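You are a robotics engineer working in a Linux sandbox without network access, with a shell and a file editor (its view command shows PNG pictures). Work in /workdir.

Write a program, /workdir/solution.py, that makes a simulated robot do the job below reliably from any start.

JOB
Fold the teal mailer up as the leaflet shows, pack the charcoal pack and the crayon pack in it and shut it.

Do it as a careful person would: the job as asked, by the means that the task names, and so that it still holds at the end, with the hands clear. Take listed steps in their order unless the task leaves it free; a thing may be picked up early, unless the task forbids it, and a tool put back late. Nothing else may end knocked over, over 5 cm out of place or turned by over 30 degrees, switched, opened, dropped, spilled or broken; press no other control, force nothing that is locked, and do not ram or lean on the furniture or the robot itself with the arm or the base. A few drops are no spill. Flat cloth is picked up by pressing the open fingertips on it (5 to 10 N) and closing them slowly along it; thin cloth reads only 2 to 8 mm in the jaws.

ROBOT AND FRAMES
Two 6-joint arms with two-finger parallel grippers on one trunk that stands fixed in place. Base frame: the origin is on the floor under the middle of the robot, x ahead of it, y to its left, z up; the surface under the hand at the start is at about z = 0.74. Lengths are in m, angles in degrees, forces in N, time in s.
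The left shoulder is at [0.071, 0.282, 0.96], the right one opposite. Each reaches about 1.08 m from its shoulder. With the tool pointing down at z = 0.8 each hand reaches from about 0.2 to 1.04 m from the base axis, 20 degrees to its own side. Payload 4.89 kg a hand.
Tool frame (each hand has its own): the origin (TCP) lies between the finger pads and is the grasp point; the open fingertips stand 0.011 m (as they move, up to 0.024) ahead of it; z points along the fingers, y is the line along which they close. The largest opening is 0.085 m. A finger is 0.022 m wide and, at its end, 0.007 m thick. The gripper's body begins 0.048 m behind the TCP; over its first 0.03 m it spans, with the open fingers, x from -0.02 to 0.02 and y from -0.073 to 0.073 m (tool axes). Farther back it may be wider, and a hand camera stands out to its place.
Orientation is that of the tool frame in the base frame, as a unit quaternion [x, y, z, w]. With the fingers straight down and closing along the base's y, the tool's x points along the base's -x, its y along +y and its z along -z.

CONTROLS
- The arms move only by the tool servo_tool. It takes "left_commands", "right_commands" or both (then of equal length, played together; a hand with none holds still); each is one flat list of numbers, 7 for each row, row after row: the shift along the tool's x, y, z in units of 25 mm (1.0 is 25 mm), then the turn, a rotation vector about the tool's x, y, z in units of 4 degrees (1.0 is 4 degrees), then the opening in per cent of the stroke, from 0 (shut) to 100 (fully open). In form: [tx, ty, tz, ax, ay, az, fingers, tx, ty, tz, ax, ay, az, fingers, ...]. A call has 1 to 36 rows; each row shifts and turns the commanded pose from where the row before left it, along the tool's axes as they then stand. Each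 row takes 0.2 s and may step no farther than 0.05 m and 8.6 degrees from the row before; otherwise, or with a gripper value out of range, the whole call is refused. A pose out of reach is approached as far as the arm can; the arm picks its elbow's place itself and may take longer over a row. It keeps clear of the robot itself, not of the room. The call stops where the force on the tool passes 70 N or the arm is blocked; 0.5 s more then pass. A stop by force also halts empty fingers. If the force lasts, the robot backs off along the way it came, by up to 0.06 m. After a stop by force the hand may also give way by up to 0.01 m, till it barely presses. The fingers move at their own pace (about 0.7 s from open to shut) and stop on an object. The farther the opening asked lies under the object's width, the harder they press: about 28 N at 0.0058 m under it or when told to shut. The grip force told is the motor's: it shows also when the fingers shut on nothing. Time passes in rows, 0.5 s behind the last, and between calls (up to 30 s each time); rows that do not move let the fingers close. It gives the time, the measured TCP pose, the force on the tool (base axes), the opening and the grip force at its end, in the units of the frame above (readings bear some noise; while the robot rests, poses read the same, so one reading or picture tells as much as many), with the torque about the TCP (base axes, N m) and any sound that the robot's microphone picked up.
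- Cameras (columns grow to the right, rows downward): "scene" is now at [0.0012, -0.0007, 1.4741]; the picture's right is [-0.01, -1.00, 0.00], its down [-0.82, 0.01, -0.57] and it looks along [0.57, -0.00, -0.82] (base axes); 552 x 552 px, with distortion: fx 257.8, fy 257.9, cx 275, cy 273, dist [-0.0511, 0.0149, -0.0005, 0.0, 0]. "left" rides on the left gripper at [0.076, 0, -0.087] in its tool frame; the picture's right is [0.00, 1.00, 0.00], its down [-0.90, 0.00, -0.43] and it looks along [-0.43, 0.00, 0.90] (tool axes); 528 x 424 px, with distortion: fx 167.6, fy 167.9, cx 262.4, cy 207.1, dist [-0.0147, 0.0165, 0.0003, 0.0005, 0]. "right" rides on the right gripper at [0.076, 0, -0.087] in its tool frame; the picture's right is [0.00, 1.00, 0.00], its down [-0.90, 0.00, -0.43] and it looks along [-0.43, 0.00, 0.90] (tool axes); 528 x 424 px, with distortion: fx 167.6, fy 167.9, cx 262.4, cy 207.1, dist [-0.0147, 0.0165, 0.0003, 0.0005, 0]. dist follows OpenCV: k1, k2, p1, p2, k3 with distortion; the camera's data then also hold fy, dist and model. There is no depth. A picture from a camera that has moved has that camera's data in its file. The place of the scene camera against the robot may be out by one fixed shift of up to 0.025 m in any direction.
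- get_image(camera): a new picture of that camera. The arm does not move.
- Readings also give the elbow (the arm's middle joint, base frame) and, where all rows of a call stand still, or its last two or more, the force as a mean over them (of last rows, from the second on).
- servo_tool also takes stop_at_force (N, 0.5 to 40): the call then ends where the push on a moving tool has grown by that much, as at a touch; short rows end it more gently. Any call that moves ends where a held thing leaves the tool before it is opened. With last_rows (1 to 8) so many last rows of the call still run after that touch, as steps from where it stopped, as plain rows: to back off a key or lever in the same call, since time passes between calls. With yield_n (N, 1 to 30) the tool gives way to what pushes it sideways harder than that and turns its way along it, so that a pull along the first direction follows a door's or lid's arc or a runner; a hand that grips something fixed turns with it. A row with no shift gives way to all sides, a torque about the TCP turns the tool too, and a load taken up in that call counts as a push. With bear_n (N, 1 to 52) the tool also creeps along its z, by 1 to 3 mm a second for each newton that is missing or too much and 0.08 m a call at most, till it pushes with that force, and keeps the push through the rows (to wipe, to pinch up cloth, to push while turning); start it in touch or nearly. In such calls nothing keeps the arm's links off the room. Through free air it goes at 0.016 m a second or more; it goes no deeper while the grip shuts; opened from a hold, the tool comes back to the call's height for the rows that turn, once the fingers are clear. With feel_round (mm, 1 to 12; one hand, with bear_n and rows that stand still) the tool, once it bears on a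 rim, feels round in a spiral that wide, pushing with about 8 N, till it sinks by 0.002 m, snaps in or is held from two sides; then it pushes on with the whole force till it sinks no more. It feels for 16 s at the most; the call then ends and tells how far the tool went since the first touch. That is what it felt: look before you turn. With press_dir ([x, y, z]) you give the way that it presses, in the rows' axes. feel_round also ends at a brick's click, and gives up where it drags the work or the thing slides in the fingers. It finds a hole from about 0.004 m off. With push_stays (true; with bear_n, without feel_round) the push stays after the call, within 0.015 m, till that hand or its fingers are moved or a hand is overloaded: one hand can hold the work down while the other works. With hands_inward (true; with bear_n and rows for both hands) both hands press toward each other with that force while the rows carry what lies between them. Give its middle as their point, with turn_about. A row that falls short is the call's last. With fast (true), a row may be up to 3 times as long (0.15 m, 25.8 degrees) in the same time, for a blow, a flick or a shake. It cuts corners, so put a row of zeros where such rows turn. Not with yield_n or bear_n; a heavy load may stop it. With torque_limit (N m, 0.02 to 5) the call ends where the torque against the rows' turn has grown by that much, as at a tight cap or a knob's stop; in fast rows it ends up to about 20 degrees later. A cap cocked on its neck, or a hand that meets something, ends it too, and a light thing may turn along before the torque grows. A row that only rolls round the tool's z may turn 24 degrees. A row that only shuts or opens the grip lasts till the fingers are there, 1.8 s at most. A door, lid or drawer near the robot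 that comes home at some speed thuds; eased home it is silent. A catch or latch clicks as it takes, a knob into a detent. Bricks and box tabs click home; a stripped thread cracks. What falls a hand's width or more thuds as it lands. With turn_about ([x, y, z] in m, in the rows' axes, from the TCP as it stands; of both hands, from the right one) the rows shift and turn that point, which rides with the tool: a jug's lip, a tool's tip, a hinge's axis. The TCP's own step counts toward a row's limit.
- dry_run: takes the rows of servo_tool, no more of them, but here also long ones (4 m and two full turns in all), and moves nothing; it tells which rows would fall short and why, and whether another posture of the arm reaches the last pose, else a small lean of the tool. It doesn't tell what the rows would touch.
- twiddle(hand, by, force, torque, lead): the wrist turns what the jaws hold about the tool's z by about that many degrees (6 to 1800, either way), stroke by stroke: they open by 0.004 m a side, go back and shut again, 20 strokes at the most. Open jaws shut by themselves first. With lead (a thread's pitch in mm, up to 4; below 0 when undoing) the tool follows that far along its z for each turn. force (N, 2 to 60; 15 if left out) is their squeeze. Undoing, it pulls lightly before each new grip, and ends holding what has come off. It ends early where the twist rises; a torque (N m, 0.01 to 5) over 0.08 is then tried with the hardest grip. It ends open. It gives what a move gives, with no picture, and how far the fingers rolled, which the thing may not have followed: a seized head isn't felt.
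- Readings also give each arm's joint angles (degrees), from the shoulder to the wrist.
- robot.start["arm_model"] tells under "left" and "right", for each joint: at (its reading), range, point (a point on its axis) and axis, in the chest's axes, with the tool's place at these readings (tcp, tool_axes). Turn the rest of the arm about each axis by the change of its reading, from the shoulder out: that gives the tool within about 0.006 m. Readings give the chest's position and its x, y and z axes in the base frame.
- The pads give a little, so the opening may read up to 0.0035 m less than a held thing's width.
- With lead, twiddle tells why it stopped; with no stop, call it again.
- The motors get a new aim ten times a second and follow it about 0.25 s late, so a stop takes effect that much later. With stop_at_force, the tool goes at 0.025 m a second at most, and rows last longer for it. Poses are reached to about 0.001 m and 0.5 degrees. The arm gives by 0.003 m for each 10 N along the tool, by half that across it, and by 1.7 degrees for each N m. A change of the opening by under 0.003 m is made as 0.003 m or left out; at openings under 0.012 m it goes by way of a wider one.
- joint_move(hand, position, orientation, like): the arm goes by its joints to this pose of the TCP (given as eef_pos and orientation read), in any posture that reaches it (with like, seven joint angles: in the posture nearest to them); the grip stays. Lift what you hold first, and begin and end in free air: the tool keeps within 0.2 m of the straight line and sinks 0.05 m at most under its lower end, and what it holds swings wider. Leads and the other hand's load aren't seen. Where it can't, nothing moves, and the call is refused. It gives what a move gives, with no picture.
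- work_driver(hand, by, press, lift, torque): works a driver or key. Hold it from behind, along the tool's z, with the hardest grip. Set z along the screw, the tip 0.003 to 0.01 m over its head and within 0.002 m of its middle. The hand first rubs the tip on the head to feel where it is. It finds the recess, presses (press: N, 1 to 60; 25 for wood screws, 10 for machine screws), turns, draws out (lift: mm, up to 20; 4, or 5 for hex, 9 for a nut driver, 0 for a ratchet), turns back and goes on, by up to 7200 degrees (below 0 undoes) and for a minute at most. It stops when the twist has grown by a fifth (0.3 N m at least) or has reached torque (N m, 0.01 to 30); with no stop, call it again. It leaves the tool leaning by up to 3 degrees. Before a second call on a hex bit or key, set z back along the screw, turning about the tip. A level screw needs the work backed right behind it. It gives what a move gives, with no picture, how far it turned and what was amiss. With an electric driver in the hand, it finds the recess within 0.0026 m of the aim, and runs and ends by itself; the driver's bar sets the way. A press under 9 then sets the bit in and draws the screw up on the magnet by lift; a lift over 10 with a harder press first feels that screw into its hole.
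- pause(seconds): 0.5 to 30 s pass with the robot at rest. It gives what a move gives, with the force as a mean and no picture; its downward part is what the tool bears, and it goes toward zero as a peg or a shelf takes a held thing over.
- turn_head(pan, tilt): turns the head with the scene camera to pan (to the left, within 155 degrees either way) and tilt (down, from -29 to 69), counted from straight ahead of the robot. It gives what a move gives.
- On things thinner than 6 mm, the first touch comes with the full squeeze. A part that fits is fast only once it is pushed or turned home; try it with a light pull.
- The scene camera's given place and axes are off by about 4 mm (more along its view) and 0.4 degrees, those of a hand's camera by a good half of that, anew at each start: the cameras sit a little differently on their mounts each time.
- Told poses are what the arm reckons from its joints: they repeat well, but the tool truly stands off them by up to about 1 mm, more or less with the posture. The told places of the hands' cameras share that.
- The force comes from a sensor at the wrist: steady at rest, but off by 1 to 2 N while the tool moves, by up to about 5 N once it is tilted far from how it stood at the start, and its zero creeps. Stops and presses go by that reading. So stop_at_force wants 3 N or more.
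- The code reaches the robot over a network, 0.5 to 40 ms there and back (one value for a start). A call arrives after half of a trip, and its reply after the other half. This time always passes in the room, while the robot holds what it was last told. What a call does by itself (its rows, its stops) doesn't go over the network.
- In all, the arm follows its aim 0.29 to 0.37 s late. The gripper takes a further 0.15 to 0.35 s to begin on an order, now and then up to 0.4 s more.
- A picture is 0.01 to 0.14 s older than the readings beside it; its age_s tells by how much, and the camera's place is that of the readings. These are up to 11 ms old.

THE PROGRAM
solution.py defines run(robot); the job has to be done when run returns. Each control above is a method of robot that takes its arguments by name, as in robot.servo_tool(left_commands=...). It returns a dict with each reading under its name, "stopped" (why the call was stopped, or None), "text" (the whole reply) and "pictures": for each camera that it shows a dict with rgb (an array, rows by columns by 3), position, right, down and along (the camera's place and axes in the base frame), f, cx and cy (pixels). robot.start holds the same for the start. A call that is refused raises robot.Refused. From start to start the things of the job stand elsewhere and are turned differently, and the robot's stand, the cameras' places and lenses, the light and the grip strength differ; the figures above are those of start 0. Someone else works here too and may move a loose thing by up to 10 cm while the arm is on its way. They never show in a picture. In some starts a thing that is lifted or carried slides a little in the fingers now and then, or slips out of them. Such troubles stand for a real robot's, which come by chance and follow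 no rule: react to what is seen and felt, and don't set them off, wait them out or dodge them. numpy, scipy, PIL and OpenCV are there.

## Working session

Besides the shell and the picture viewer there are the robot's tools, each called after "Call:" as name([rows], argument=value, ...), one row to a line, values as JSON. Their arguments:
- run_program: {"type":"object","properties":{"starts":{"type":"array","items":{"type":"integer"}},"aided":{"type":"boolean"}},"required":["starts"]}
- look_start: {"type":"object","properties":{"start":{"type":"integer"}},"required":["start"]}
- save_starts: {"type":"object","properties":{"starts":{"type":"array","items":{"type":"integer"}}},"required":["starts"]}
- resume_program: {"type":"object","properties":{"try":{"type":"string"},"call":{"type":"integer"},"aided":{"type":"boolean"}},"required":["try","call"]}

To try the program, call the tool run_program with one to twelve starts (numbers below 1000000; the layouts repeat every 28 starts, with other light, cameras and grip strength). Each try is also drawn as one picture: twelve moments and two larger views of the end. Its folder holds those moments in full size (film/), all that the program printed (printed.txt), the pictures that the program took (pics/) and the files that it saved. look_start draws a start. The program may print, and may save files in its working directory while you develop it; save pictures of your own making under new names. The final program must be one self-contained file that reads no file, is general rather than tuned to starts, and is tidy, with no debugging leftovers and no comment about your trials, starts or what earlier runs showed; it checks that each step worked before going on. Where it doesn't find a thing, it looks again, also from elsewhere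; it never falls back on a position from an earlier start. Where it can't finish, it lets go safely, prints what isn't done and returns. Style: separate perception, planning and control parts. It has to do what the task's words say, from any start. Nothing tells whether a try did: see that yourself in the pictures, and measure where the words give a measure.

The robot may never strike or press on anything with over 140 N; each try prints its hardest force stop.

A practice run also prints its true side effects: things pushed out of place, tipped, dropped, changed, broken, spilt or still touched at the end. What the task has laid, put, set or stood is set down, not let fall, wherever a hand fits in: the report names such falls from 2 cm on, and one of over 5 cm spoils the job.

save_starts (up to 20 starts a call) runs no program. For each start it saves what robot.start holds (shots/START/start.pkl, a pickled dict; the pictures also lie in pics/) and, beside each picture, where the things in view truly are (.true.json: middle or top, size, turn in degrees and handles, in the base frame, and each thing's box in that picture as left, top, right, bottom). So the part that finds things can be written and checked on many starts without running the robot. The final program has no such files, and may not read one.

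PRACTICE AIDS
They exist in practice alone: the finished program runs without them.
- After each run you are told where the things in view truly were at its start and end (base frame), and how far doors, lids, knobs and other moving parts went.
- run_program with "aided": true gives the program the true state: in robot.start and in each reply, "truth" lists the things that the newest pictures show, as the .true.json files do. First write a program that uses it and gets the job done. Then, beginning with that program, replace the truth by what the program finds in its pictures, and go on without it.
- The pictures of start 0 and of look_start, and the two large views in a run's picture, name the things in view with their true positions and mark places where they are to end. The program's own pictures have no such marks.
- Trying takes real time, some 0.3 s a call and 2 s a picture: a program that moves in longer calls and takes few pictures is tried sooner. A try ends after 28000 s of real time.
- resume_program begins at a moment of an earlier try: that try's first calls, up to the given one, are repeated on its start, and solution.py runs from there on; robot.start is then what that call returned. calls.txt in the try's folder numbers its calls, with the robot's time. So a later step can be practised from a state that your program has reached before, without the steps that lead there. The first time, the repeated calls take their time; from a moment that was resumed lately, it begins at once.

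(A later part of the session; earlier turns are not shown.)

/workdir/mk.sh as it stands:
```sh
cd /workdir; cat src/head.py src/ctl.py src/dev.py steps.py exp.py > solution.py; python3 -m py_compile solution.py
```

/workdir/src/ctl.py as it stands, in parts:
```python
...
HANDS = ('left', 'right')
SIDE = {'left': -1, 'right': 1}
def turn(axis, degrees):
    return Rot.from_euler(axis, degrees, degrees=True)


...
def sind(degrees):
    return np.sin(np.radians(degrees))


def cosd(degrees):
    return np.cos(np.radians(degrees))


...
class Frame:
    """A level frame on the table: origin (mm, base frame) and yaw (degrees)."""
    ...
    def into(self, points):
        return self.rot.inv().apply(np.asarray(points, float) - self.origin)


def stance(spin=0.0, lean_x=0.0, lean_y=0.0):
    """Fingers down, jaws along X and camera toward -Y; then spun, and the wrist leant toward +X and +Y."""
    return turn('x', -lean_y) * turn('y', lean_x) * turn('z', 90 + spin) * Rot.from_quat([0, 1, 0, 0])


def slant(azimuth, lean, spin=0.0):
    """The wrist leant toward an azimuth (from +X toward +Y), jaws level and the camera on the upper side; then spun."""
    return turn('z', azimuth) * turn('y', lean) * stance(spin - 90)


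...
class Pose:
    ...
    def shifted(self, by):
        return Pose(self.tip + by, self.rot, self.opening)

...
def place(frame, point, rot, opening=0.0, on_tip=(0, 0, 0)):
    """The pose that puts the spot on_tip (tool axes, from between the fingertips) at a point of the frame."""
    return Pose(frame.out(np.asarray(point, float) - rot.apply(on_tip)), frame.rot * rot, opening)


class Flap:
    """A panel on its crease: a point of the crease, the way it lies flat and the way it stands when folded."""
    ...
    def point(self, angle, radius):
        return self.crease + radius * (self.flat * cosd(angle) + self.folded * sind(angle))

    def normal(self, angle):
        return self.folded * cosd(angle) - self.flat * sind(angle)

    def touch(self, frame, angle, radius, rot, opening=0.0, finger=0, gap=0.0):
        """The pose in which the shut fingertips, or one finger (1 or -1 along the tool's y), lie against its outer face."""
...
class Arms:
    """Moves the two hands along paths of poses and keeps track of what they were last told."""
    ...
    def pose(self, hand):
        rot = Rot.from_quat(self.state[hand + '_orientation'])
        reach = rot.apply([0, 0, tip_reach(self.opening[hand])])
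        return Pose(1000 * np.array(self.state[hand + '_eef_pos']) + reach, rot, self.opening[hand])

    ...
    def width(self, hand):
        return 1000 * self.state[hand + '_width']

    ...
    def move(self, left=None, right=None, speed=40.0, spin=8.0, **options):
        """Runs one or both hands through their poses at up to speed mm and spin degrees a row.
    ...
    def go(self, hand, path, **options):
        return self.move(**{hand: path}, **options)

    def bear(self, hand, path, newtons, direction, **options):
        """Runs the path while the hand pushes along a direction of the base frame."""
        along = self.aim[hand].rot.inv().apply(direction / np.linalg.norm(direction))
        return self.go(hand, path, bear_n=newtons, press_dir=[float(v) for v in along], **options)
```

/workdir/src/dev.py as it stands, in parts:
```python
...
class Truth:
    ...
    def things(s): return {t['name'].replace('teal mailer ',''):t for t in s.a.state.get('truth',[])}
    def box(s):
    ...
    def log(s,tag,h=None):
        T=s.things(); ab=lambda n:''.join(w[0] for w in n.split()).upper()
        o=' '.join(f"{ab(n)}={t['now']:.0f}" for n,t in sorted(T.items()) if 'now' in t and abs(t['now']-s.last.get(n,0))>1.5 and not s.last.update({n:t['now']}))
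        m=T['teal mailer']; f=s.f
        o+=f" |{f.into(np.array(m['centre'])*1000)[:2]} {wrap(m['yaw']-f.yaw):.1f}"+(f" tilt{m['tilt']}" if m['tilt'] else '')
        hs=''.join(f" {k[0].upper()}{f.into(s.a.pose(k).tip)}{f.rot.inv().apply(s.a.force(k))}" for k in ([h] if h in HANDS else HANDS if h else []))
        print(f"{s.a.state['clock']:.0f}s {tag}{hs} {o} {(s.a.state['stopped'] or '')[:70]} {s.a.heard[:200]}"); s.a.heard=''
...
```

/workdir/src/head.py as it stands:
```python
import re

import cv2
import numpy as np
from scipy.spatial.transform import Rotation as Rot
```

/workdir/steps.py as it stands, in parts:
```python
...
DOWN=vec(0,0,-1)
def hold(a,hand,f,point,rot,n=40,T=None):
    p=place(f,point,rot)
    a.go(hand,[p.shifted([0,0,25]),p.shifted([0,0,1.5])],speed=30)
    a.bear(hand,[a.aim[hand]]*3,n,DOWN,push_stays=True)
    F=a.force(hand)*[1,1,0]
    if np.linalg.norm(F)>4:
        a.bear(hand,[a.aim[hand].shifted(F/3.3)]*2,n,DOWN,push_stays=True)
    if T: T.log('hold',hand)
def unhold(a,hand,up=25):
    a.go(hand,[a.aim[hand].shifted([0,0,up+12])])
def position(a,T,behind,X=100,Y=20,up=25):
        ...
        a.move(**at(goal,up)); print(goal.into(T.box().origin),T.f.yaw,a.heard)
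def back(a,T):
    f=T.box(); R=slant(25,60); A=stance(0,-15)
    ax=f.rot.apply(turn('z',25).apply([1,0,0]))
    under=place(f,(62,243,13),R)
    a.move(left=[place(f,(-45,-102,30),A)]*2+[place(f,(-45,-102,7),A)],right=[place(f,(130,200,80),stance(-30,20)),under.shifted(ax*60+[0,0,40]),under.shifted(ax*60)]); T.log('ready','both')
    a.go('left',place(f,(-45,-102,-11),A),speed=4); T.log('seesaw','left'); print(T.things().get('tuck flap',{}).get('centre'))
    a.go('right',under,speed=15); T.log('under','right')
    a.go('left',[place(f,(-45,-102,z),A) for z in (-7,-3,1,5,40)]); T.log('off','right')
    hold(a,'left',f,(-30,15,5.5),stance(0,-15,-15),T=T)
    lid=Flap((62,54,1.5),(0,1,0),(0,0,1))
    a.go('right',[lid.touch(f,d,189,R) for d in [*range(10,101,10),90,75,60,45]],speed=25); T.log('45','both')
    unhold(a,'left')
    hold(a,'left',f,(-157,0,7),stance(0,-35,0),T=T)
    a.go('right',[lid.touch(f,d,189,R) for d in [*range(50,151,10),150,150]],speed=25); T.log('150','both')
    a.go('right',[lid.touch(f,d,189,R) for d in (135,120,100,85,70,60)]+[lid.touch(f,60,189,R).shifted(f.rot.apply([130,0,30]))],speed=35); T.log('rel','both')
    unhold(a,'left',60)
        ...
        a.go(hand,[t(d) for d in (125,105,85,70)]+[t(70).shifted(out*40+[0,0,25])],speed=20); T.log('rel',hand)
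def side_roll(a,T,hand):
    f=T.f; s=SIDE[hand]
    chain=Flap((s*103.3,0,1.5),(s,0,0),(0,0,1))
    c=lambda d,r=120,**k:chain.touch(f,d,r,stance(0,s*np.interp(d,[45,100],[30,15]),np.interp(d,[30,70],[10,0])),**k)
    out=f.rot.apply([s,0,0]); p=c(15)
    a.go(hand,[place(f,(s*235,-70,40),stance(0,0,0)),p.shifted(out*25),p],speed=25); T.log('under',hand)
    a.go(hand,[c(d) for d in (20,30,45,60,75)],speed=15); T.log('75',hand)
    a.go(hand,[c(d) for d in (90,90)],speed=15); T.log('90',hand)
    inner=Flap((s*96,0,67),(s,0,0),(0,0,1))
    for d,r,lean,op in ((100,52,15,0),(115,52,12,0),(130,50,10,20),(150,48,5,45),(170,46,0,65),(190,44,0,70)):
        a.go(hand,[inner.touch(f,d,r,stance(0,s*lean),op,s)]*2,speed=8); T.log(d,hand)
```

```bash
cd /workdir; python3 - <<'E'
s=open('/workdir/steps.py').read()
i=s.index('def side_roll')
s=s[:i]+'''def side_under(a,T,hand,goal):
    f=T.box(); s=SIDE[hand]; other=HANDS[s<0]
    G=stance(-s*90,-s*5); g=lambda fr,z=30,y=-54,op=0:place(fr,(-s*25,y,z),G,op)
    a.move(**{other:[place(f,(-s*150,-30,120),stance(-s*45),40),g(f,95,-66,44),g(f,30,-64,44)],hand:[place(f,(s*200,0,110),stance(0,s*20))]}); T.log('astride',other)
    a.go(other,[g(f,30,-60,20),g(f,30,-56,8),g(f),g(f),g(f)]); T.log('pinch',other); print(a.width(other),a.state[other+'_gripper_force'])
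    p=place(goal,(s*218,-20,4),stance(0,s*45)); out=goal.rot.apply([s,0,0])
    a.move(**{other:[g(f,40),g(goal,40),g(goal,62)],hand:[p.shifted(out*45+[0,0,70]),p.shifted(out*45+[0,0,30]),p.shifted(out*45+[0,0,10])]},speed=20); T.f=goal; T.log('lifted','both')
    for n in ('left inner wall','right inner wall'): print(n,T.things().get(n,{}).get('handles'))
    a.go(hand,p.shifted([0,0,8]),speed=15); T.log('under',hand)
    a.go(other,[g(goal,35),g(goal,30),g(goal,30)],speed=10); T.log('down','both')
def side_roll(a,T,hand):
    f=T.f; s=SIDE[hand]
    chain=Flap((s*103.3,-10,1.5),(s,0,0),(0,0,1))
    c=lambda d,r=118,**k:chain.touch(f,d,r,stance(0,s*np.interp(d,[30,100],[45,15])),**k)
    a.go(hand,[c(d) for d in (15,30,45)],speed=15); T.log('45',hand)
    a.go(hand,[c(d) for d in (60,75)],speed=15); T.log('75',hand)
    a.go(hand,[c(d) for d in (90,90)],speed=15); T.log('90',hand)
    inner=Flap((s*96,0,67),(s,0,0),(0,0,1))
    for d,r,lean,op in ((100,52,15,0),(115,52,12,0),(130,50,10,20),(150,48,5,45),(170,46,0,65),(190,44,0,70)):
        a.go(hand,[inner.touch(f,d,r,stance(0,s*lean),op,s)]*2,speed=8); T.log(d,hand)
'''
open('/workdir/steps.py','w').write(s)
E
cat > exp.py <<'E'
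def run(robot):
    a=Arms(robot); T=Truth(a); f=T.box()
    a.move(left=[place(f,(-190,20,100),slant(180,20)),place(f,(-170,0,120),stance())],right=place(f,(170,0,110),stance()))
    side_under(a,T,'right',Frame([530,0,740],-90))
    side_roll(a,T,'right')
E
bash mk.sh
```

```text
(no output)
```

Call:
resume_program(try="020_start0", call=58, aided=true)

```text
start 0: the program ran to its end; ended at 160 s after 15 calls; force stops 0; side effects: home box front is still touched; home box right inner is still touched; picture: runs/026_start0/film.png
truly, at the start (base frame, m): teal mailer middle [0.58, -0.016, 0.741], turned -84.0 degrees; charcoal pack middle [0.652, 0.329, 0.748], turned 64.0 degrees; teal mailer inside top [0.584, -0.016, 0.743], turned -84.0 degrees; crayon pack middle [0.484, -0.329, 0.748], turned 147.0 degrees; teal mailer right inner wall middle [0.602, -0.219, 0.741], turned to 0.0 degrees (shut 90.0, open 0.0); teal mailer right wall top middle [0.598, -0.185, 0.741], turned to 0.0 degrees (shut 90.0, open 0.0); teal mailer right front ear middle [0.51, -0.148, 0.741], turned to -0.0 degrees (shut 90.0, open 0.0); teal mailer right outer wall middle [0.595, -0.15, 0.741], turned to -0.0 degrees (shut 90.0, open 0.0); teal mailer left inner wall middle [0.559, 0.187, 0.741], turned to 0.0 degrees (shut 90.0, open 0.0); teal mailer left lid wing middle [0.737, 0.116, 0.741], turned to 0.0 degrees (shut 90.0, open 0.0); teal mailer left back ear middle [0.651, 0.116, 0.741], turned to 0.0 degrees (shut 90.0, open 0.0); teal mailer left wall top middle [0.563, 0.153, 0.741], turned to 0.0 degrees (shut 90.0, open 0.0); teal mailer right back ear middle [0.677, -0.13, 0.741], turned to 0.0 degrees (shut 90.0, open 0.0); teal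 mailer left outer wall middle [0.566, 0.118, 0.741], turned to -0.0 degrees (shut 90.0, open 0.0); teal mailer front wall middle [0.496, -0.025, 0.741], turned to 0.0 degrees (shut 90.0, open 0.0); teal mailer right lid wing middle [0.761, -0.113, 0.741], turned to 0.0 degrees (shut 90.0, open 0.0)
truly, at the end (base frame, m): teal mailer middle [0.53, 0.003, 0.743], turned -90.0 degrees; charcoal pack middle [0.652, 0.329, 0.748], turned 64.0 degrees; teal mailer inside top [0.534, 0.003, 0.744], turned -90.0 degrees; crayon pack middle [0.484, -0.329, 0.748], turned 147.0 degrees; teal mailer right wall top middle [0.53, -0.103, 0.808], turned to 13.9 degrees (shut 90.0, open 0.0); teal mailer right inner wall middle [0.53, -0.072, 0.805], turned to 90.7 degrees (shut 90.0, open 0.0); teal mailer front wall middle [0.476, 0.003, 0.774], turned to 89.6 degrees (shut 90.0, open 0.0); teal mailer right outer wall middle [0.53, -0.102, 0.774], turned to 87.2 degrees (shut 90.0, open 0.0); teal mailer right front ear middle [0.5, -0.097, 0.773], turned to 89.3 degrees (shut 90.0, open 0.0); teal mailer right back ear middle [0.575, -0.098, 0.779], turned to 88.1 degrees (shut 90.0, open 0.0); teal mailer left front ear middle [0.498, 0.11, 0.774], turned to 72.5 degrees (shut 90.0, open 0.0); teal mailer right lid wing middle [0.631, -0.113, 0.847], turned to 7.0 degrees (shut 90.0, open 0.0); teal mailer back wall middle [0.597, 0.003, 0.771], turned to 64.5 degrees (shut 90.0, open 0.0); teal mailer left back ear middle [0.577, 0.112, 0.78], turned to 66.9 degrees (shut 90.0, open 0.0); teal mailer left outer wall middle [0.529, 0.138, 0.744], turned to 0.5 degrees (shut 90.0, open 0.0); teal mailer lid middle [0.633, 0.002, 0.846], turned to 1.1 degrees (shut 90.0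, open 0.0)
truly, parts that move: teal mailer right inner wall turns from 90 (shut) to 0 (open) degrees: 0 at the start, 0 to 90.7 on the way, 90.7 at the end; teal mailer right wall top turns from 90 (shut) to 0 (open) degrees: 0 at the start, 0 to 14.7 on the way, 13.9 at the end; teal mailer right front ear turns from 90 (shut) to 0 (open) degrees: -0 at the start, -0 to 89.6 on the way, 89.3 at the end; teal mailer right outer wall turns from 90 (shut) to 0 (open) degrees: -0 at the start, -0 to 90 on the way, 87.2 at the end; teal mailer left inner wall turns from 90 (shut) to 0 (open) degrees: 0 at the start, 0 to 0 on the way, -0 at the end; teal mailer left lid wing turns from 90 (shut) to 0 (open) degrees: 0 at the start, 0 to 0.9 on the way, 0.9 at the end; teal mailer left back ear turns from 90 (shut) to 0 (open) degrees: 0 at the start, 0 to 67 on the way, 66.9 at the end; teal mailer left wall top turns from 90 (shut) to 0 (open) degrees: 0 at the start, 0 to 1.1 on the way, 0.9 at the end
137s astride L[-25.6 -64.9  29.9][-0.4 -0.2 -0.3] BW=73 FW=71 LBE=67 LFE=72 RBE=66 RFE=73 RLW=7 |[0. 0.] 0.0  
139s pinch L[-25.4 -54.5  30.7][-0.4 -1.   2.9] BW=70 FW=90 |[0. 0.] 0.0  
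2.9 23.1
143s lifted L[-24.7 -55.3  62.3][-0.8 -0.6 -0.4] R[262.8 -20.   14. ][-2.6 -1.2  3.7] BW=68 FW=73 |[ 1. -4.] 0.0 tilt17  
left inner wall None
right inner wall [[0.526, -0.228, 0.757]]
144s under R[221.1 -19.6  12.9][ 7.2 -0.8  5.5] FW=90 RIW=11 ROW=12 RWT=10 |[-12.  -1.] 0.0 tilt14  
146s down L[-28.7 -54.8  33. ][-22.6  -3.1   8.1] R[224.1 -18.8  15.4][17.5  1.5 10.3] RIW=13 ROW=2 |[-11.  -1.] 0.0 tilt2  
148s 45 R[186.9 -11.7  75.3][-1.  -1.2  2.3] RIW=44 ROW=16 RWT=14 |[-4.  0.] 1.0 tilt1   SHORT right 7
150s 75 R[142.   -9.4 113.7][-0.5 -0.6  1.9] BW=66 RBE=69 RFE=86 RIW=36 ROW=51 RWT=10 |[-3.  0.] 1.0 tilt1  
152s 90 R[111.8  -9.4 119.6][-0.5 -0.1  1.5] RBE=77 RFE=87 ROW=66 |[-3.  0.] 0.0 tilt1  
153s 100 R[ 95.4   0.5 118.9][ 0.3 -0.5  1.7] RBE=82 RIW=34 ROW=76 |[-3.  0.] 0.0 tilt1  
154s 115 R[ 81.8   0.7 115.6][ 0.2 -0.2  2.4] RBE=86 ROW=82 |[-3.  0.] 0.0 tilt1  
156s 130 R[ 80.5   1.  105.8][-0.6  0.3  2.3] RBE=90 RFE=90 ROW=90 |[-3.  0.] 0.0 tilt1  
157s 150 R[81.9  0.6 92.3][-0.5  0.2  2.4] RIW=50 RWT=14 |[-3.  0.] 0.0 tilt1  
158s 170 R[87.3  0.6 78.5][-0.5  0.2  1.9] RIW=71 ROW=88 |[-3.  0.] 0.0 tilt1  
160s 190 R[91.3  0.6 62.3][-0.4 -0.3  2.1] RIW=91 |[-3.  0.] 0.0 tilt1
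```

```bash
cd /workdir; tail -3 runs/026_start0/calls.txt; python3 -c "
from PIL import Image
im=Image.open('runs/026_start0/film.png'); im.crop((0,600,1280,1000)).save('v/a.png')"
```

```text
71 157.1 s servo_tool
72 158.5 s servo_tool
73 160.0 s servo_tool
```

View /workdir/v/a.png

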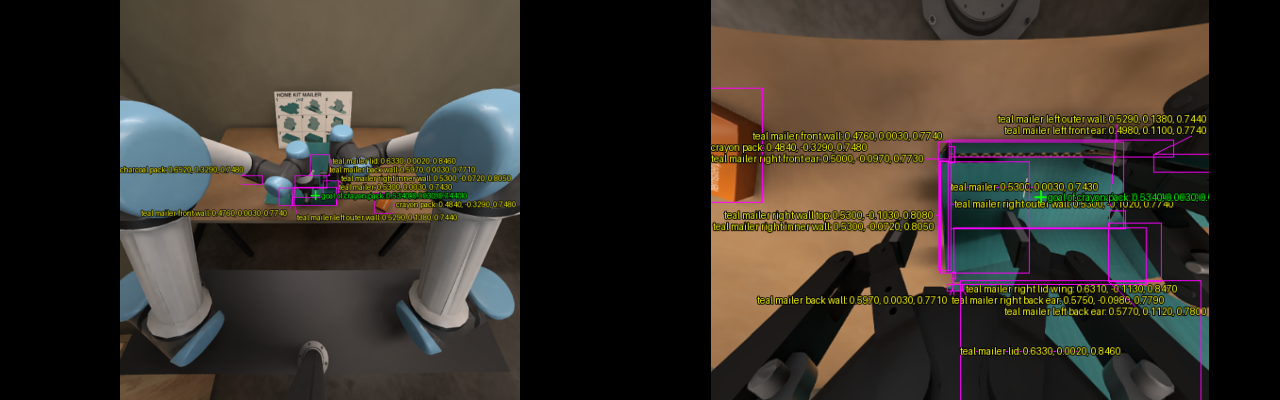

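```bash
cd /workdir; cat >> steps.py <<'E'
def roll_pose(f,s,d,r,xo):
    inner=Flap((s*96.6,0,66),(s,0,0),(0,0,1)); R=stance()
    pad=s*f.into(inner.touch(f,d,r,R,0,s).tip)[0]
    return inner.touch(f,d,r,R,xo-pad,s)
E
cat > exp.py <<'E'
def run(robot):
    a=Arms(robot); T=Truth(a); f=T.box(); f.origin[2]+=1; a.opening['left']=0; a.opening['right']=70; a.aim={h:a.pose(h) for h in HANDS}
    T.log('0','both')
    for d,r,xo in ((205,42,115),(220,40,110),(235,40,107),(245,40,105.5),(255,40,105),(262,40,105)):
        a.go('right',[roll_pose(f,1,d,r,xo)]*3,speed=8); T.log(d,'right'); print('  w',round(a.width('right'),1),a.state['right_gripper_force'])
    for op in (11,8,0):
        a.go('right',[place(f,(100,0,26),stance(),op)]*3); T.log(op,'both'); print('  w',round(a.width('right'),1),a.state['right_gripper_force'])
    a.go('right',[place(f,(100,0,26),stance(),30)]*3); T.log('open','both')
    a.go('right',[place(f,(100,0,110),stance(),30)]); T.log('up','both')
    for h in ('right','left','scene'): robot.get_image(camera=h)
E
bash mk.sh
```

```text
(no output)
```

Call:
resume_program(try="026_start0", call=73, aided=true)

```text
start 0: the program ran to its end; ended at 177 s after 15 calls; force stops 0; side effects: home box front is still touched; picture: runs/027_start0/film.png
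truly, at the start (base frame, m): teal mailer middle [0.58, -0.016, 0.741], turned -84.0 degrees; charcoal pack middle [0.652, 0.329, 0.748], turned 64.0 degrees; teal mailer inside top [0.584, -0.016, 0.743], turned -84.0 degrees; crayon pack middle [0.484, -0.329, 0.748], turned 147.0 degrees; teal mailer right inner wall middle [0.602, -0.219, 0.741], turned to 0.0 degrees (shut 90.0, open 0.0); teal mailer right wall top middle [0.598, -0.185, 0.741], turned to 0.0 degrees (shut 90.0, open 0.0); teal mailer right front ear middle [0.51, -0.148, 0.741], turned to -0.0 degrees (shut 90.0, open 0.0); teal mailer right outer wall middle [0.595, -0.15, 0.741], turned to -0.0 degrees (shut 90.0, open 0.0); teal mailer left inner wall middle [0.559, 0.187, 0.741], turned to 0.0 degrees (shut 90.0, open 0.0); teal mailer left lid wing middle [0.737, 0.116, 0.741], turned to 0.0 degrees (shut 90.0, open 0.0); teal mailer left back ear middle [0.651, 0.116, 0.741], turned to 0.0 degrees (shut 90.0, open 0.0); teal mailer left wall top middle [0.563, 0.153, 0.741], turned to 0.0 degrees (shut 90.0, open 0.0); teal mailer right back ear middle [0.677, -0.13, 0.741], turned to 0.0 degrees (shut 90.0, open 0.0); teal mailer left outer wall middle [0.566, 0.118, 0.741], turned to -0.0 degrees (shut 90.0, open 0.0); teal mailer front wall middle [0.496, -0.025, 0.741], turned to 0.0 degrees (shut 90.0, open 0.0); teal mailer right lid wing middle [0.761, -0.113, 0.741], turned to 0.0 degrees (shut 90.0, open 0.0)
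truly, at the end (base frame, m): teal mailer middle [0.529, 0.002, 0.743], turned -90.0 degrees; charcoal pack middle [0.652, 0.329, 0.748], turned 64.0 degrees; teal mailer inside top [0.533, 0.002, 0.744], turned -90.0 degrees; crayon pack middle [0.484, -0.329, 0.748], turned 147.0 degrees; teal mailer front wall middle [0.475, 0.002, 0.775], turned to 89.3 degrees (shut 90.0, open 0.0); teal mailer right inner wall middle [0.53, -0.12, 0.816], turned to 71.5 degrees (shut 90.0, open 0.0); teal mailer left front ear middle [0.499, 0.109, 0.774], turned to 72.4 degrees (shut 90.0, open 0.0); teal mailer right wall top middle [0.53, -0.143, 0.794], turned to 20.1 degrees (shut 90.0, open 0.0); teal mailer right lid wing middle [0.63, -0.113, 0.847], turned to 7.0 degrees (shut 90.0, open 0.0); teal mailer right front ear middle [0.499, -0.099, 0.773], turned to 85.8 degrees (shut 90.0, open 0.0); teal mailer right outer wall middle [0.529, -0.121, 0.766], turned to 50.1 degrees (shut 90.0, open 0.0); teal mailer back wall middle [0.597, 0.002, 0.77], turned to 65.2 degrees (shut 90.0, open 0.0); teal mailer left back ear middle [0.577, 0.111, 0.779], turned to 66.9 degrees (shut 90.0, open 0.0); teal mailer left outer wall middle [0.53, 0.137, 0.743], turned to 0.5 degrees (shut 90.0, open 0.0); teal mailer lid middle [0.632, 0.002, 0.846], turned to 1.0 degrees (shut 90.0, open 0.0); teal mailer tuck flap middle [0.665, 0.001, 0.92], turned to 1.3 degrees (shut 90.0, open 0.0)
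truly, parts that move: teal mailer right inner wall turns from 90 (shut) to 0 (open) degrees: 0 at the start, 0 to 127.4 on the way, 71.5 at the end; teal mailer right wall top turns from 90 (shut) to 0 (open) degrees: 0 at the start, 0 to 40.1 on the way, 20.1 at the end; teal mailer right front ear turns from 90 (shut) to 0 (open) degrees: -0 at the start, -0 to 89.8 on the way, 85.8 at the end; teal mailer right outer wall turns from 90 (shut) to 0 (open) degrees: -0 at the start, -0 to 90.3 on the way, 50.1 at the end; teal mailer left inner wall turns from 90 (shut) to 0 (open) degrees: 0 at the start, 0 to 0 on the way, -0 at the end; teal mailer left lid wing turns from 90 (shut) to 0 (open) degrees: 0 at the start, 0 to 0.9 on the way, 0.9 at the end; teal mailer left back ear turns from 90 (shut) to 0 (open) degrees: 0 at the start, 0 to 67 on the way, 66.9 at the end; teal mailer left wall top turns from 90 (shut) to 0 (open) degrees: 0 at the start, 0 to 1.1 on the way, 0.9 at the end
160s 0 L[-19.1 -53.9  30.1][-0.8 -0.1 -0.3] R[94.3  0.8 61. ][-0.4 -0.3  2.1] BW=64 FW=90 LBE=67 LFE=72 RBE=88 RFE=89 RIW=91 RLW=7 ROW=87 RWT=14 |[0.  0.2] -0.2 tilt1  
162s 205 R[87.5 -0.1 50.9][-0.2  0.3  1.9] RIW=104 |[-0.  -0.8] -0.2 tilt1  
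  w 54.8 0.3
163s 220 R[86.9  0.  44.2][-3.7 -0.5  3.2] RIW=117 RWT=8 |[1.  0.2] -0.2 tilt1  
  w 44.0 2.5
165s 235 R[89.7  0.1 36.5][-1.1  0.5  1.7] RBE=90 RIW=127 ROW=90 RWT=12 |[ 1.  -0.8] -0.2 tilt1  
  w 34.1 0.5
166s 245 R[91.  -0.2 33.7][-4.   0.3  5.9] RWT=19 |[1.  0.2] -0.2 tilt1  
  w 29.3 9.9
167s 255 R[92.8 -0.1 33.6][-4.8 -1.7 12.3] RIW=123 RWT=27 |[1.  0.2] -0.2 tilt1  
  w 25.5 24.6
169s 262 R[94.   0.1 32.8][-9.6 -2.  13.2] RIW=122 RWT=30 |[1.  0.2] -0.2 tilt1  
  w 25.3 23.6
170s 11 L[-16.6 -53.5  29.6][ 9.   1.8 -3. ] R[95.5  0.3 32. ][-13.2  -2.4  13.7] RIW=119 RWT=34 |[3.  0.2] -0.2 tilt1  
  w 24.9 22.2
171s 8 L[-16.5 -53.5  29.5][ 9.   1.6 -2.9] R[95.9  0.6 30.8][-11.   -2.7  11.8] RIW=117 RWT=38 |[3.  0.2] -0.2 tilt1  
  w 23.5 24.7
172s 0 L[-16.5 -53.5  29.5][ 9.2  2.  -3. ] R[96.2  0.6 30.7][-10.3  -2.4  11.1] RWT=40 |[3.  0.2] -0.2 tilt1  
  w 23.1 24.0
175s open L[-17.6 -53.8  29.4][ 5.   1.1 -2.2] R[97.3  0.3 30.2][-8.3 -1.2 10.4] RIW=112 |[2.  0.2] -0.2  
176s up L[-18.6 -54.1  30.2][-0.8 -0.4  0.3] R[ 99.9  -0.3 109.5][0.  0.2 0.2] RBE=68 RFE=86 RIW=72 ROW=50 RWT=20 |[ 1.  -0.8] -0.2 tilt1
```

```bash
cd /workdir; awk '{printf "%s:%s ",$1,$2}' runs/020_start0/calls.txt; cat > exp.py <<'E'
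def run(robot):
    a=Arms(robot); T=Truth(a); f=T.box()
    unhold(a,'left',60); a.go('left',place(f,(-157,20,70),stance(0,-30)))
    hold(a,'left',f,(-157,20,7),stance(0,-30),T=T)
    wall=Flap((30,-54,1.5),(0,-1,0),(0,0,1))
    w=lambda d:wall.touch(f,d,46,stance(0,10,np.interp(d,[60,120],[-22,0])))
    a.go('right',[w(55).shifted([0,0,50]),w(55)])
    for top,dwell in ((145,0),(155,0),(165,0),(165,15),(172,0)):
        a.go('right',[w(d) for d in (70,90,110,130,140,top,top)],speed=12)
        if dwell: a.go('right',[w(top)]*(5*dwell))
        T.log(f'{top} {dwell}','right')
        a.go('right',[w(d) for d in (140,120,100,80,60,55,55)],speed=20); T.log('rel','right'); print('   FW',T.things().get('front wall',{}).get('now'))
E
bash mk.sh
```

```text
1:3.0 2:8.4 3:9.3 4:10.4 5:12.9 6:13.8 7:17.3 8:18.8 9:20.3 10:21.6 11:22.5 12:24.3 13:25.6 14:26.7 15:31.2 16:33.5 17:34.4 18:36.2 19:37.5 20:38.6 21:43.1 22:44.4 23:45.7 24:49.0 25:51.5 26:52.3 27:57.0 28:58.1 29:59.4 30:60.5 31:61.8 32:65.0 33:68.5 34:70.4 35:77.3 36:79.8 37:84.1 38:85.8 39:88.9 40:91.0 41:93.3 42:95.2 43:98.3 44:100.4 45:101.7 46:105.5 47:106.8 48:108.1 49:109.2 50:112.0 51:113.7 52:116.8 53:118.9 54:121.2 55:123.2 56:126.3 57:128.4 58:129.7 
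```

Call:
resume_program(try="020_start0", call=36, aided=true)

```text
start 0: the program ran to its end; ended at 133 s after 19 calls; force stops 0; side effects: home box left side is still touched; home box left roll is still touched; picture: runs/028_start0/film.png
truly, at the start (base frame, m): teal mailer middle [0.58, -0.016, 0.741], turned -84.0 degrees; charcoal pack middle [0.652, 0.329, 0.748], turned 64.0 degrees; teal mailer inside top [0.584, -0.016, 0.743], turned -84.0 degrees; crayon pack middle [0.484, -0.329, 0.748], turned 147.0 degrees; teal mailer right inner wall middle [0.602, -0.219, 0.741], turned to 0.0 degrees (shut 90.0, open 0.0); teal mailer right wall top middle [0.598, -0.185, 0.741], turned to 0.0 degrees (shut 90.0, open 0.0); teal mailer right front ear middle [0.51, -0.148, 0.741], turned to -0.0 degrees (shut 90.0, open 0.0); teal mailer right outer wall middle [0.595, -0.15, 0.741], turned to -0.0 degrees (shut 90.0, open 0.0); teal mailer left inner wall middle [0.559, 0.187, 0.741], turned to 0.0 degrees (shut 90.0, open 0.0); teal mailer left lid wing middle [0.737, 0.116, 0.741], turned to 0.0 degrees (shut 90.0, open 0.0); teal mailer left back ear middle [0.651, 0.116, 0.741], turned to 0.0 degrees (shut 90.0, open 0.0); teal mailer left wall top middle [0.563, 0.153, 0.741], turned to 0.0 degrees (shut 90.0, open 0.0); teal mailer right back ear middle [0.677, -0.13, 0.741], turned to 0.0 degrees (shut 90.0, open 0.0); teal mailer left outer wall middle [0.566, 0.118, 0.741], turned to -0.0 degrees (shut 90.0, open 0.0); teal mailer front wall middle [0.496, -0.025, 0.741], turned to 0.0 degrees (shut 90.0, open 0.0); teal mailer right lid wing middle [0.761, -0.113, 0.741], turned to 0.0 degrees (shut 90.0, open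 0.0)
truly, at the end (base frame, m): teal mailer middle [0.462, 0.003, 0.742], turned -84.0 degrees; charcoal pack middle [0.652, 0.329, 0.748], turned 64.0 degrees; teal mailer inside top [0.466, 0.003, 0.743], turned -84.0 degrees; crayon pack middle [0.484, -0.329, 0.748], turned 147.0 degrees; teal mailer left wall top middle [0.444, 0.171, 0.741], turned to 1.7 degrees (shut 90.0, open 0.0); teal mailer left outer wall middle [0.448, 0.137, 0.741], turned to -0.2 degrees (shut 90.0, open 0.0); teal mailer left inner wall middle [0.441, 0.205, 0.742], turned to -0.0 degrees (shut 90.0, open 0.0); teal mailer left back ear middle [0.513, 0.132, 0.77], turned to -1.0 degrees (shut 90.0, open 0.0); teal mailer front wall middle [0.409, -0.003, 0.773], turned to 90.1 degrees (shut 90.0, open 0.0); teal mailer left front ear middle [0.388, 0.118, 0.772], turned to -18.8 degrees (shut 90.0, open 0.0); teal mailer right front ear middle [0.414, -0.126, 0.772], turned to -18.8 degrees (shut 90.0, open 0.0); teal mailer left lid wing middle [0.538, 0.126, 0.852], turned to 0.0 degrees (shut 90.0, open 0.0); teal mailer right outer wall middle [0.477, -0.132, 0.742], turned to 0.5 degrees (shut 90.0, open 0.0); teal mailer back wall middle [0.526, 0.009, 0.772], turned to 71.4 degrees (shut 90.0, open 0.0); teal mailer right wall top middle [0.48, -0.166, 0.742], turned to -0.0 degrees (shut 90.0, open 0.0); teal mailer lid middle [0.55, 0.012, 0.852], turned to 2.7 degrees (shut 90.0, open 0.0)
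truly, parts that move: teal mailer right inner wall turns from 90 (shut) to 0 (open) degrees: 0 at the start, 0 to 0 on the way, -0 at the end; teal mailer right wall top turns from 90 (shut) to 0 (open) degrees: 0 at the start, 0 to 0 on the way, -0 at the end; teal mailer right front ear turns from 90 (shut) to 0 (open) degrees: -0 at the start, -38.5 to -0 on the way, -18.8 at the end; teal mailer right outer wall turns from 90 (shut) to 0 (open) degrees: -0 at the start, -0 to 0.5 on the way, 0.5 at the end; teal mailer left inner wall turns from 90 (shut) to 0 (open) degrees: 0 at the start, 0 to 0 on the way, -0 at the end; teal mailer left lid wing turns from 90 (shut) to 0 (open) degrees: 0 at the start, 0 to 0 on the way, 0 at the end; teal mailer left back ear turns from 90 (shut) to 0 (open) degrees: 0 at the start, -5.3 to 0.1 on the way, -1 at the end; teal mailer left wall top turns from 90 (shut) to 0 (open) degrees: 0 at the start, 0 to 1.8 on the way, 1.7 at the end
86s hold L[-156.9   19.6    3. ][-0.5 -2.1 38.5] BW=73 FW=78 LWT=2 |[-0.4  0. ] 0.5   SHORT left 16
90s 145 0 R[ 30.3 -23.4  36.4][-0.7 -5.9  5.3] FW=139 LFE=-6 L=3 RFE=-5 |[-0.4  2. ] 0.5  
93s rel R[ 30.  -91.   31.6][ 0.3 -0.7  2. ] FW=80 LFE=-1 RFE=-1 |[-0.4  2. ] 0.5  
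   FW 79.8
96s 155 0 R[ 29.8 -17.3  32.9][ 0.5 -9.9 16.5] FW=143 LFE=-10 RFE=-10 |[-0.3  6. ] 2.5  
98s rel R[ 29.7 -91.3  32.2][-0.1 -0.3  1.7] FW=82 LFE=-1 RFE=-1 |[-0.3  6. ] 2.5  
   FW 81.6
102s 165 0 R[ 29.7 -12.   29.4][  2.5 -11.5  29.4] FW=145 LFE=-14 RFE=-13 |[-0.3 12. ] 4.5  
104s rel R[ 29.3 -90.6  31.8][ 0.2 -0.4  2.1] FW=83 LFE=-3 RFE=-3 |[-0.3 12. ] 4.5  
   FW 83.2
124s 165 15 R[ 28.6 -10.1  23.3][-1.2 -2.1 13.5] FW=151 LFE=-38 RFE=-38 |[-0.3 14. ] 4.5  
127s rel R[ 29.5 -90.5  32.2][-0.  -0.4  2. ] FW=90 LFE=-19 RFE=-19 |[-0.3 14. ] 4.5  
   FW 90.1
130s 172 0 R[ 28.6 -10.7  22.4][  2.1 -13.3  29.7] FW=149 LFE=-28 RFE=-28 |[-1.2 16. ] 5.5  
133s rel R[ 29.1 -89.6  31.6][-0.2  0.   1.6] FW=90 LFE=-19 RFE=-19 |[-1.2 16. ] 5.5  
   FW 90.1
```

```bash
cd /workdir
python3 - <<'E'
s=open('/workdir/steps.py').read()
i=s.index('def back(');
s=s[:i]+'''def crease(a,T,hand,n=28,rows=30):
    a.bear(hand,[a.aim[hand]]*(rows//2),n,DOWN,push_stays=True); T.log('press',hand)
    a.bear(hand,[a.aim[hand]]*(rows//2),n,DOWN); T.log('press',hand)
    a.go(hand,a.aim[hand].shifted([0,0,18]),speed=10); T.log('ease',hand)
def back(a,T):
    f=T.box(); R=slant(25,60); A=stance(0,-15)
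    ax=f.rot.apply(turn('z',25).apply([1,0,0]))
    under=place(f,(62,243,13),R)
    a.move(left=[place(f,(-45,-104,30),A)]*2+[place(f,(-45,-104,7),A)],right=[place(f,(130,200,80),stance(-30,20)),under.shifted(ax*60+[0,0,40]),under.shifted(ax*60)])
    a.go('left',place(f,(-45,-104,-5),A),speed=4); T.log('seesaw','left')
    a.go('right',under,speed=15)
    a.go('left',[place(f,(-45,-104,z),A) for z in (-2,1,5,40)])
    hold(a,'left',f,(-30,15,5.5),stance(0,-15,-15))
    lid=Flap((62,54,1.5),(0,1,0),(0,0,1))
    a.go('right',[lid.touch(f,d,189,R) for d in [*range(10,101,10),90,75,60,45]],speed=25); T.log('45','both')
    unhold(a,'left')
    hold(a,'left',f,(-157,0,7),stance(0,-35,0),T=T)
    V=slant(25,5)
    a.go('right',[lid.touch(f,d,189,R) for d in range(50,131,10)]+[lid.touch(f,132,150,R),lid.touch(f,132,100,slant(25,35)),lid.touch(f,132,56,V),lid.touch(f,136,54,V)],speed=25); T.log('136','both')
    crease(a,T,'right')
    a.go('right',[lid.touch(f,128,56,V),lid.touch(f,128,100,slant(25,35)),lid.touch(f,125,189,R)]+[lid.touch(f,d,189,R) for d in (110,95,80,72)]+[lid.touch(f,72,189,R).shifted(f.rot.apply([130,0,30]))],speed=30); T.log('rel','both')
    unhold(a,'left',60)
def front(a,T):
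    f=T.box(); X=70
    R=stance(0,0,-24); e=lambda y,z:place(f,(X,y,z),R,0,(-11,0,0))
    A=stance(0,-20,-8)
    a.move(left=[place(f,(-150,-10,90),A),place(f,(-40,20,60),A)],right=[place(f,(230,0,150),stance(-30,20)),place(f,(120,-110,60),stance()),e(-128,10)])
    hold(a,'left',f,(-40,21,6.5),A,T=T)
    wall=Flap((X,-54,1.5),(0,-1,0),(0,0,1))
    w=lambda d:wall.touch(f,d,np.interp(d,[100,135],[48,53]),stance(0,0,np.interp(d,[80,130],[-24,0])))
    def ramp(d,back): return e(-54-63*cosd(d)+back*sind(24),63*sind(d)-back*cosd(24))
    a.go('right',[e(-124,0),e(-113,-27)],speed=25); T.log('under','right')
    a.go('right',[ramp(0,30),ramp(15,25),ramp(30,20),ramp(45,15)]+[w(d) for d in (62,75,90,105,120,136)],speed=9); T.log('136','right')
    crease(a,T,'right')
    a.go('right',[w(d) for d in (120,100,80,70)]+[w(70).shifted([0,0,60])],speed=20); T.log('rel','right')
def ears(a,T,hand,walls=(88,88)):
    f=T.f; s=SIDE[hand]
    for e,th in zip((1,-1),walls):
        wall=Flap((s*100,e*54,1.5),(0,e,0),(0,0,1))
        ear=Flap(wall.point(th,20),(s,0,0),wall.normal(th))
        az=lambda d:np.interp(d,[-30,30,125],[10,0,-20] if e>0 else [-10,0,0])
        t=lambda d,**k:ear.touch(f,d,32,slant(90-90*s+s*az(d),50),**k)
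        p=t(-30,gap=8); out=f.rot.apply([s,0,0])
        a.go(hand,[p.shifted(out*50+[0,0,60]),p.shifted(out*40+[0,0,5]),p]); T.log('at',hand)
        a.go(hand,[t(d) for d in (-20,0,15,30,45)],speed=9); T.log('45',hand)
        a.go(hand,[t(d) for d in (60,75,90)],speed=9); T.log('90',hand)
        a.go(hand,[t(d) for d in (105,118,128)+(128,)*8],speed=9); T.log('128',hand)
        a.go(hand,[t(d) for d in (110,85,60)]+[t(60).shifted(out*45)],speed=20); T.log('rel',hand)
'''+s[s.index('def side_under'):]
open('/workdir/steps.py','w').write(s)
E
cat > exp.py <<'E'
def run(robot):
    a=Arms(robot); T=Truth(a); f=T.box()
    position(a,T,58)
    back(a,T)
    front(a,T)
    ears(a,T,'right')
    unhold(a,'left',90)
    f=T.box()
    a.move(left=place(f,(-190,0,110),slant(180,30,45)),right=[place(f,(170,-20,120),stance(0,20)),place(f,(40,0,90),stance(0,20))])
    hold(a,'right',f,(40,0,5.5),stance(0,20),T=T)
    ears(a,T,'left')
    unhold(a,'right',90)
E
bash mk.sh
```

```text
(no output)
```

Call:
run_program(starts=[0], aided=true)

```text
start 0: the program ran to its end; ended at 147 s after 60 calls; force stops 0; side effects: none; picture: runs/029_start0/film.png
truly, at the start (base frame, m): teal mailer middle [0.58, -0.016, 0.741], turned -84.0 degrees; charcoal pack middle [0.652, 0.329, 0.748], turned 64.0 degrees; teal mailer inside top [0.584, -0.016, 0.743], turned -84.0 degrees; crayon pack middle [0.484, -0.329, 0.748], turned 147.0 degrees; teal mailer right inner wall middle [0.602, -0.219, 0.741], turned to 0.0 degrees (shut 90.0, open 0.0); teal mailer right wall top middle [0.598, -0.185, 0.741], turned to 0.0 degrees (shut 90.0, open 0.0); teal mailer right front ear middle [0.51, -0.148, 0.741], turned to -0.0 degrees (shut 90.0, open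 0.0); teal mailer right outer wall middle [0.595, -0.15, 0.741], turned to -0.0 degrees (shut 90.0, open 0.0); teal mailer left inner wall middle [0.559, 0.187, 0.741], turned to 0.0 degrees (shut 90.0, open 0.0); teal mailer left lid wing middle [0.737, 0.116, 0.741], turned to 0.0 degrees (shut 90.0, open 0.0); teal mailer left back ear middle [0.651, 0.116, 0.741], turned to 0.0 degrees (shut 90.0, open 0.0); teal mailer left wall top middle [0.563, 0.153, 0.741], turned to 0.0 degrees (shut 90.0, open 0.0); teal mailer right back ear middle [0.677, -0.13, 0.741], turned to 0.0 degrees (shut 90.0, open 0.0); teal mailer left outer wall middle [0.566, 0.118, 0.741], turned to -0.0 degrees (shut 90.0, open 0.0); teal mailer front wall middle [0.496, -0.025, 0.741], turned to 0.0 degrees (shut 90.0, open 0.0); teal mailer right lid wing middle [0.761, -0.113, 0.741], turned to 0.0 degrees (shut 90.0, open 0.0)
truly, at the end (base frame, m): teal mailer middle [0.446, 0.002, 0.741], turned -90.0 degrees; charcoal pack middle [0.652, 0.329, 0.748], turned 64.0 degrees; teal mailer inside top [0.45, 0.002, 0.743], turned -90.0 degrees; crayon pack middle [0.484, -0.329, 0.748], turned 147.0 degrees; teal mailer left inner wall middle [0.445, 0.206, 0.742], turned to -0.0 degrees (shut 90.0, open 0.0); teal mailer left wall top middle [0.446, 0.172, 0.742], turned to 0.7 degrees (shut 90.0, open 0.0); teal mailer left outer wall middle [0.446, 0.137, 0.742], turned to 0.0 degrees (shut 90.0, open 0.0); teal mailer left front ear middle [0.374, 0.12, 0.77], turned to -41.9 degrees (shut 90.0, open 0.0); teal mailer lid middle [0.513, 0.002, 0.856], turned to 0.4 degrees (shut 90.0, open 0.0); teal mailer right lid wing middle [0.514, -0.113, 0.856], turned to -0.7 degrees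 (shut 90.0, open 0.0); teal mailer left back ear middle [0.481, 0.111, 0.774], turned to 67.7 degrees (shut 90.0, open 0.0); teal mailer front wall middle [0.39, 0.002, 0.773], turned to 86.1 degrees (shut 90.0, open 0.0); teal mailer right back ear middle [0.482, -0.108, 0.774], turned to 65.3 degrees (shut 90.0, open 0.0); teal mailer back wall middle [0.504, 0.002, 0.773], turned to 83.4 degrees (shut 90.0, open 0.0); teal mailer tuck flap middle [0.521, 0.002, 0.936], turned to 1.2 degrees (shut 90.0, open 0.0); teal mailer right front ear middle [0.375, -0.116, 0.77], turned to -41.9 degrees (shut 90.0, open 0.0)
truly, parts that move: teal mailer right inner wall turns from 90 (shut) to 0 (open) degrees: 0 at the start, 0 to 0 on the way, -0 at the end; teal mailer right wall top turns from 90 (shut) to 0 (open) degrees: 0 at the start, 0 to 0 on the way, 0 at the end; teal mailer right front ear turns from 90 (shut) to 0 (open) degrees: -0 at the start, -78.8 to -0 on the way, -41.9 at the end; teal mailer right outer wall turns from 90 (shut) to 0 (open) degrees: -0 at the start, -0 to 0.1 on the way, 0 at the end; teal mailer left inner wall turns from 90 (shut) to 0 (open) degrees: 0 at the start, 0 to 0 on the way, -0 at the end; teal mailer left lid wing turns from 90 (shut) to 0 (open) degrees: 0 at the start, 0 to 0.1 on the way, 0.1 at the end; teal mailer left back ear turns from 90 (shut) to 0 (open) degrees: 0 at the start, -38.3 to 125.8 on the way, 67.7 at the end; teal mailer left wall top turns from 90 (shut) to 0 (open) degrees: 0 at the start, 0 to 1 on the way, 0.7 at the end
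.] 0.0  
58s rel L[-157.8    0.2    3.9][ 0.7 -2.  41.2] R[190.9 126.1 204.6][-3.1 -1.2  3. ] BW=87 LBE=-16 RBE=-16 |[-1. -4.] 0.0  
67s hold L[-39.3  21.3   3.9][-0.9 -1.3 38.6] BW=85 |[-0.1  0. ] 0.0  
68s under R[  70.  -122.9  -31. ][ 0.5 -0.8  1.6]  |[-0.1  0. ] 0.0  
74s 136 R[ 69.3 -23.   45.6][ 0.4 -3.   0.9] FW=134 |[-0.1  0. ] 0.0  
78s press R[ 69.  -19.8  19.4][-0.7  0.2 13. ] FW=159 LFE=-70 RFE=-70 |[-0.1  0. ] 0.0  
81s press R[ 68.9 -19.   16.5][ 1.7 -0.1 30.3] FW=162 LFE=-79 RFE=-79 |[-0.1  0. ] 0.0  
82s ease R[ 69.3 -22.2  23.7][-2.  -2.   2.5] FW=153 LFE=-58 RFE=-58 |[-0.1  0. ] 0.0  
85s rel R[ 70.  -82.2 100.7][ 0.6 -0.6  1.3] FW=93 LFE=-42 RFE=-42 |[-0.1  0. ] 0.0  
89s at R[119.5  86.6  19.5][-2.7 -1.1  3.4] BW=82 |[-0.1  0. ] 0.0  
92s 45 R[131.5  41.6  21.4][-1.7  0.1  3.9] BW=86 RBE=42 |[-0.1  0. ] 0.0  
94s 90 R[110.3  23.   21.9][-0.6 -0.6  4.4] RBE=88 |[-0.1  0. ] 0.0  
97s 128 R[88.7 23.8 21.8][-0.9 -1.6  4.1] BW=84 RBE=122 |[-0.1  0. ] 0.0  
98s rel R[170.9  33.8  21.3][-2.6 -1.3  3.6] RBE=65 |[-0.1  0. ] 0.0  
100s at R[168.6 -79.1  76.3][-2.  -1.1  3.8]  |[-0.1  0. ] 0.0  right hand out of reach, approached as far as the arm can: row 4 (row 4: the arm would meet the robot's body; short by 0.007 m and 0.0 degrees) SHORT right 75
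103s 45 R[130.8 -41.   22.4][-2.3 -1.3  3.6] FW=87 |[-0.1  0. ] 0.0  
105s 90 R[108.2 -23.4  22.5][-2.3 -1.4  3.5]  |[-0.1  0. ] 0.0  
108s 128 R[ 89.2 -23.5  22.8][-2.3 -1.1  3.4]  |[-0.1  0. ] 0.0  
110s rel R[170.9 -33.6  22.7][-2.3 -1.4  3.6]  |[-0.1  0. ] 0.0  
121s hold R[40.2 -1.1  2.4][-1.2 -0.8 38.8]  |[ 0.1 -0.1] -0.3  
124s at L[-118.4   85.9   20.6][-2.  -0.1  0.9]  |[ 0.1 -0.1] -0.3  
126s 45 L[-130.6   40.8   22.4][-2.3  1.2  0.6] BW=90 LBE=41 |[ 0.1 -0.1] -0.3  
129s 90 L[-109.4   23.1   22.7][-2.5 -0.9  0.8] LBE=89 |[ 0.1 -0.1] -0.3  
132s 128 L[-87.4  23.3  22.7][-2.4 -0.6  0.6] BW=86 LBE=126 |[ 0.1 -0.1] -0.3  
134s rel L[-169.9   33.1   21.4][-1.5 -0.1  0.5] BW=83 LBE=68 |[ 0.1 -0.1] -0.3  
136s at L[-168.8  -77.8   76.4][-1.9 -0.1  0.2]  |[ 0.1 -0.1] -0.3  left hand out of reach, approached as far as the arm can: row 4 (row 4: the arm would meet the robot's body; short by 0.008 m and 0.0 degrees) SHORT left 76
139s 45 L[-130.3  -40.5   21.8][-1.7 -0.5  0.5]  |[ 0.1 -0.1] -0.3  
141s 90 L[-107.7  -22.7   22.6][-2.3 -0.3  0.3]  |[ 0.1 -0.1] -0.3  
144s 128 L[-88.7 -23.1  22.6][-2.7 -0.1  0.7]  |[ 0.1 -0.1] -0.3  
146s rel L[-170.1  -33.    21.6][-1.2  0.4  0.8]  |[ 0.1 -0.1] -0.3
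```

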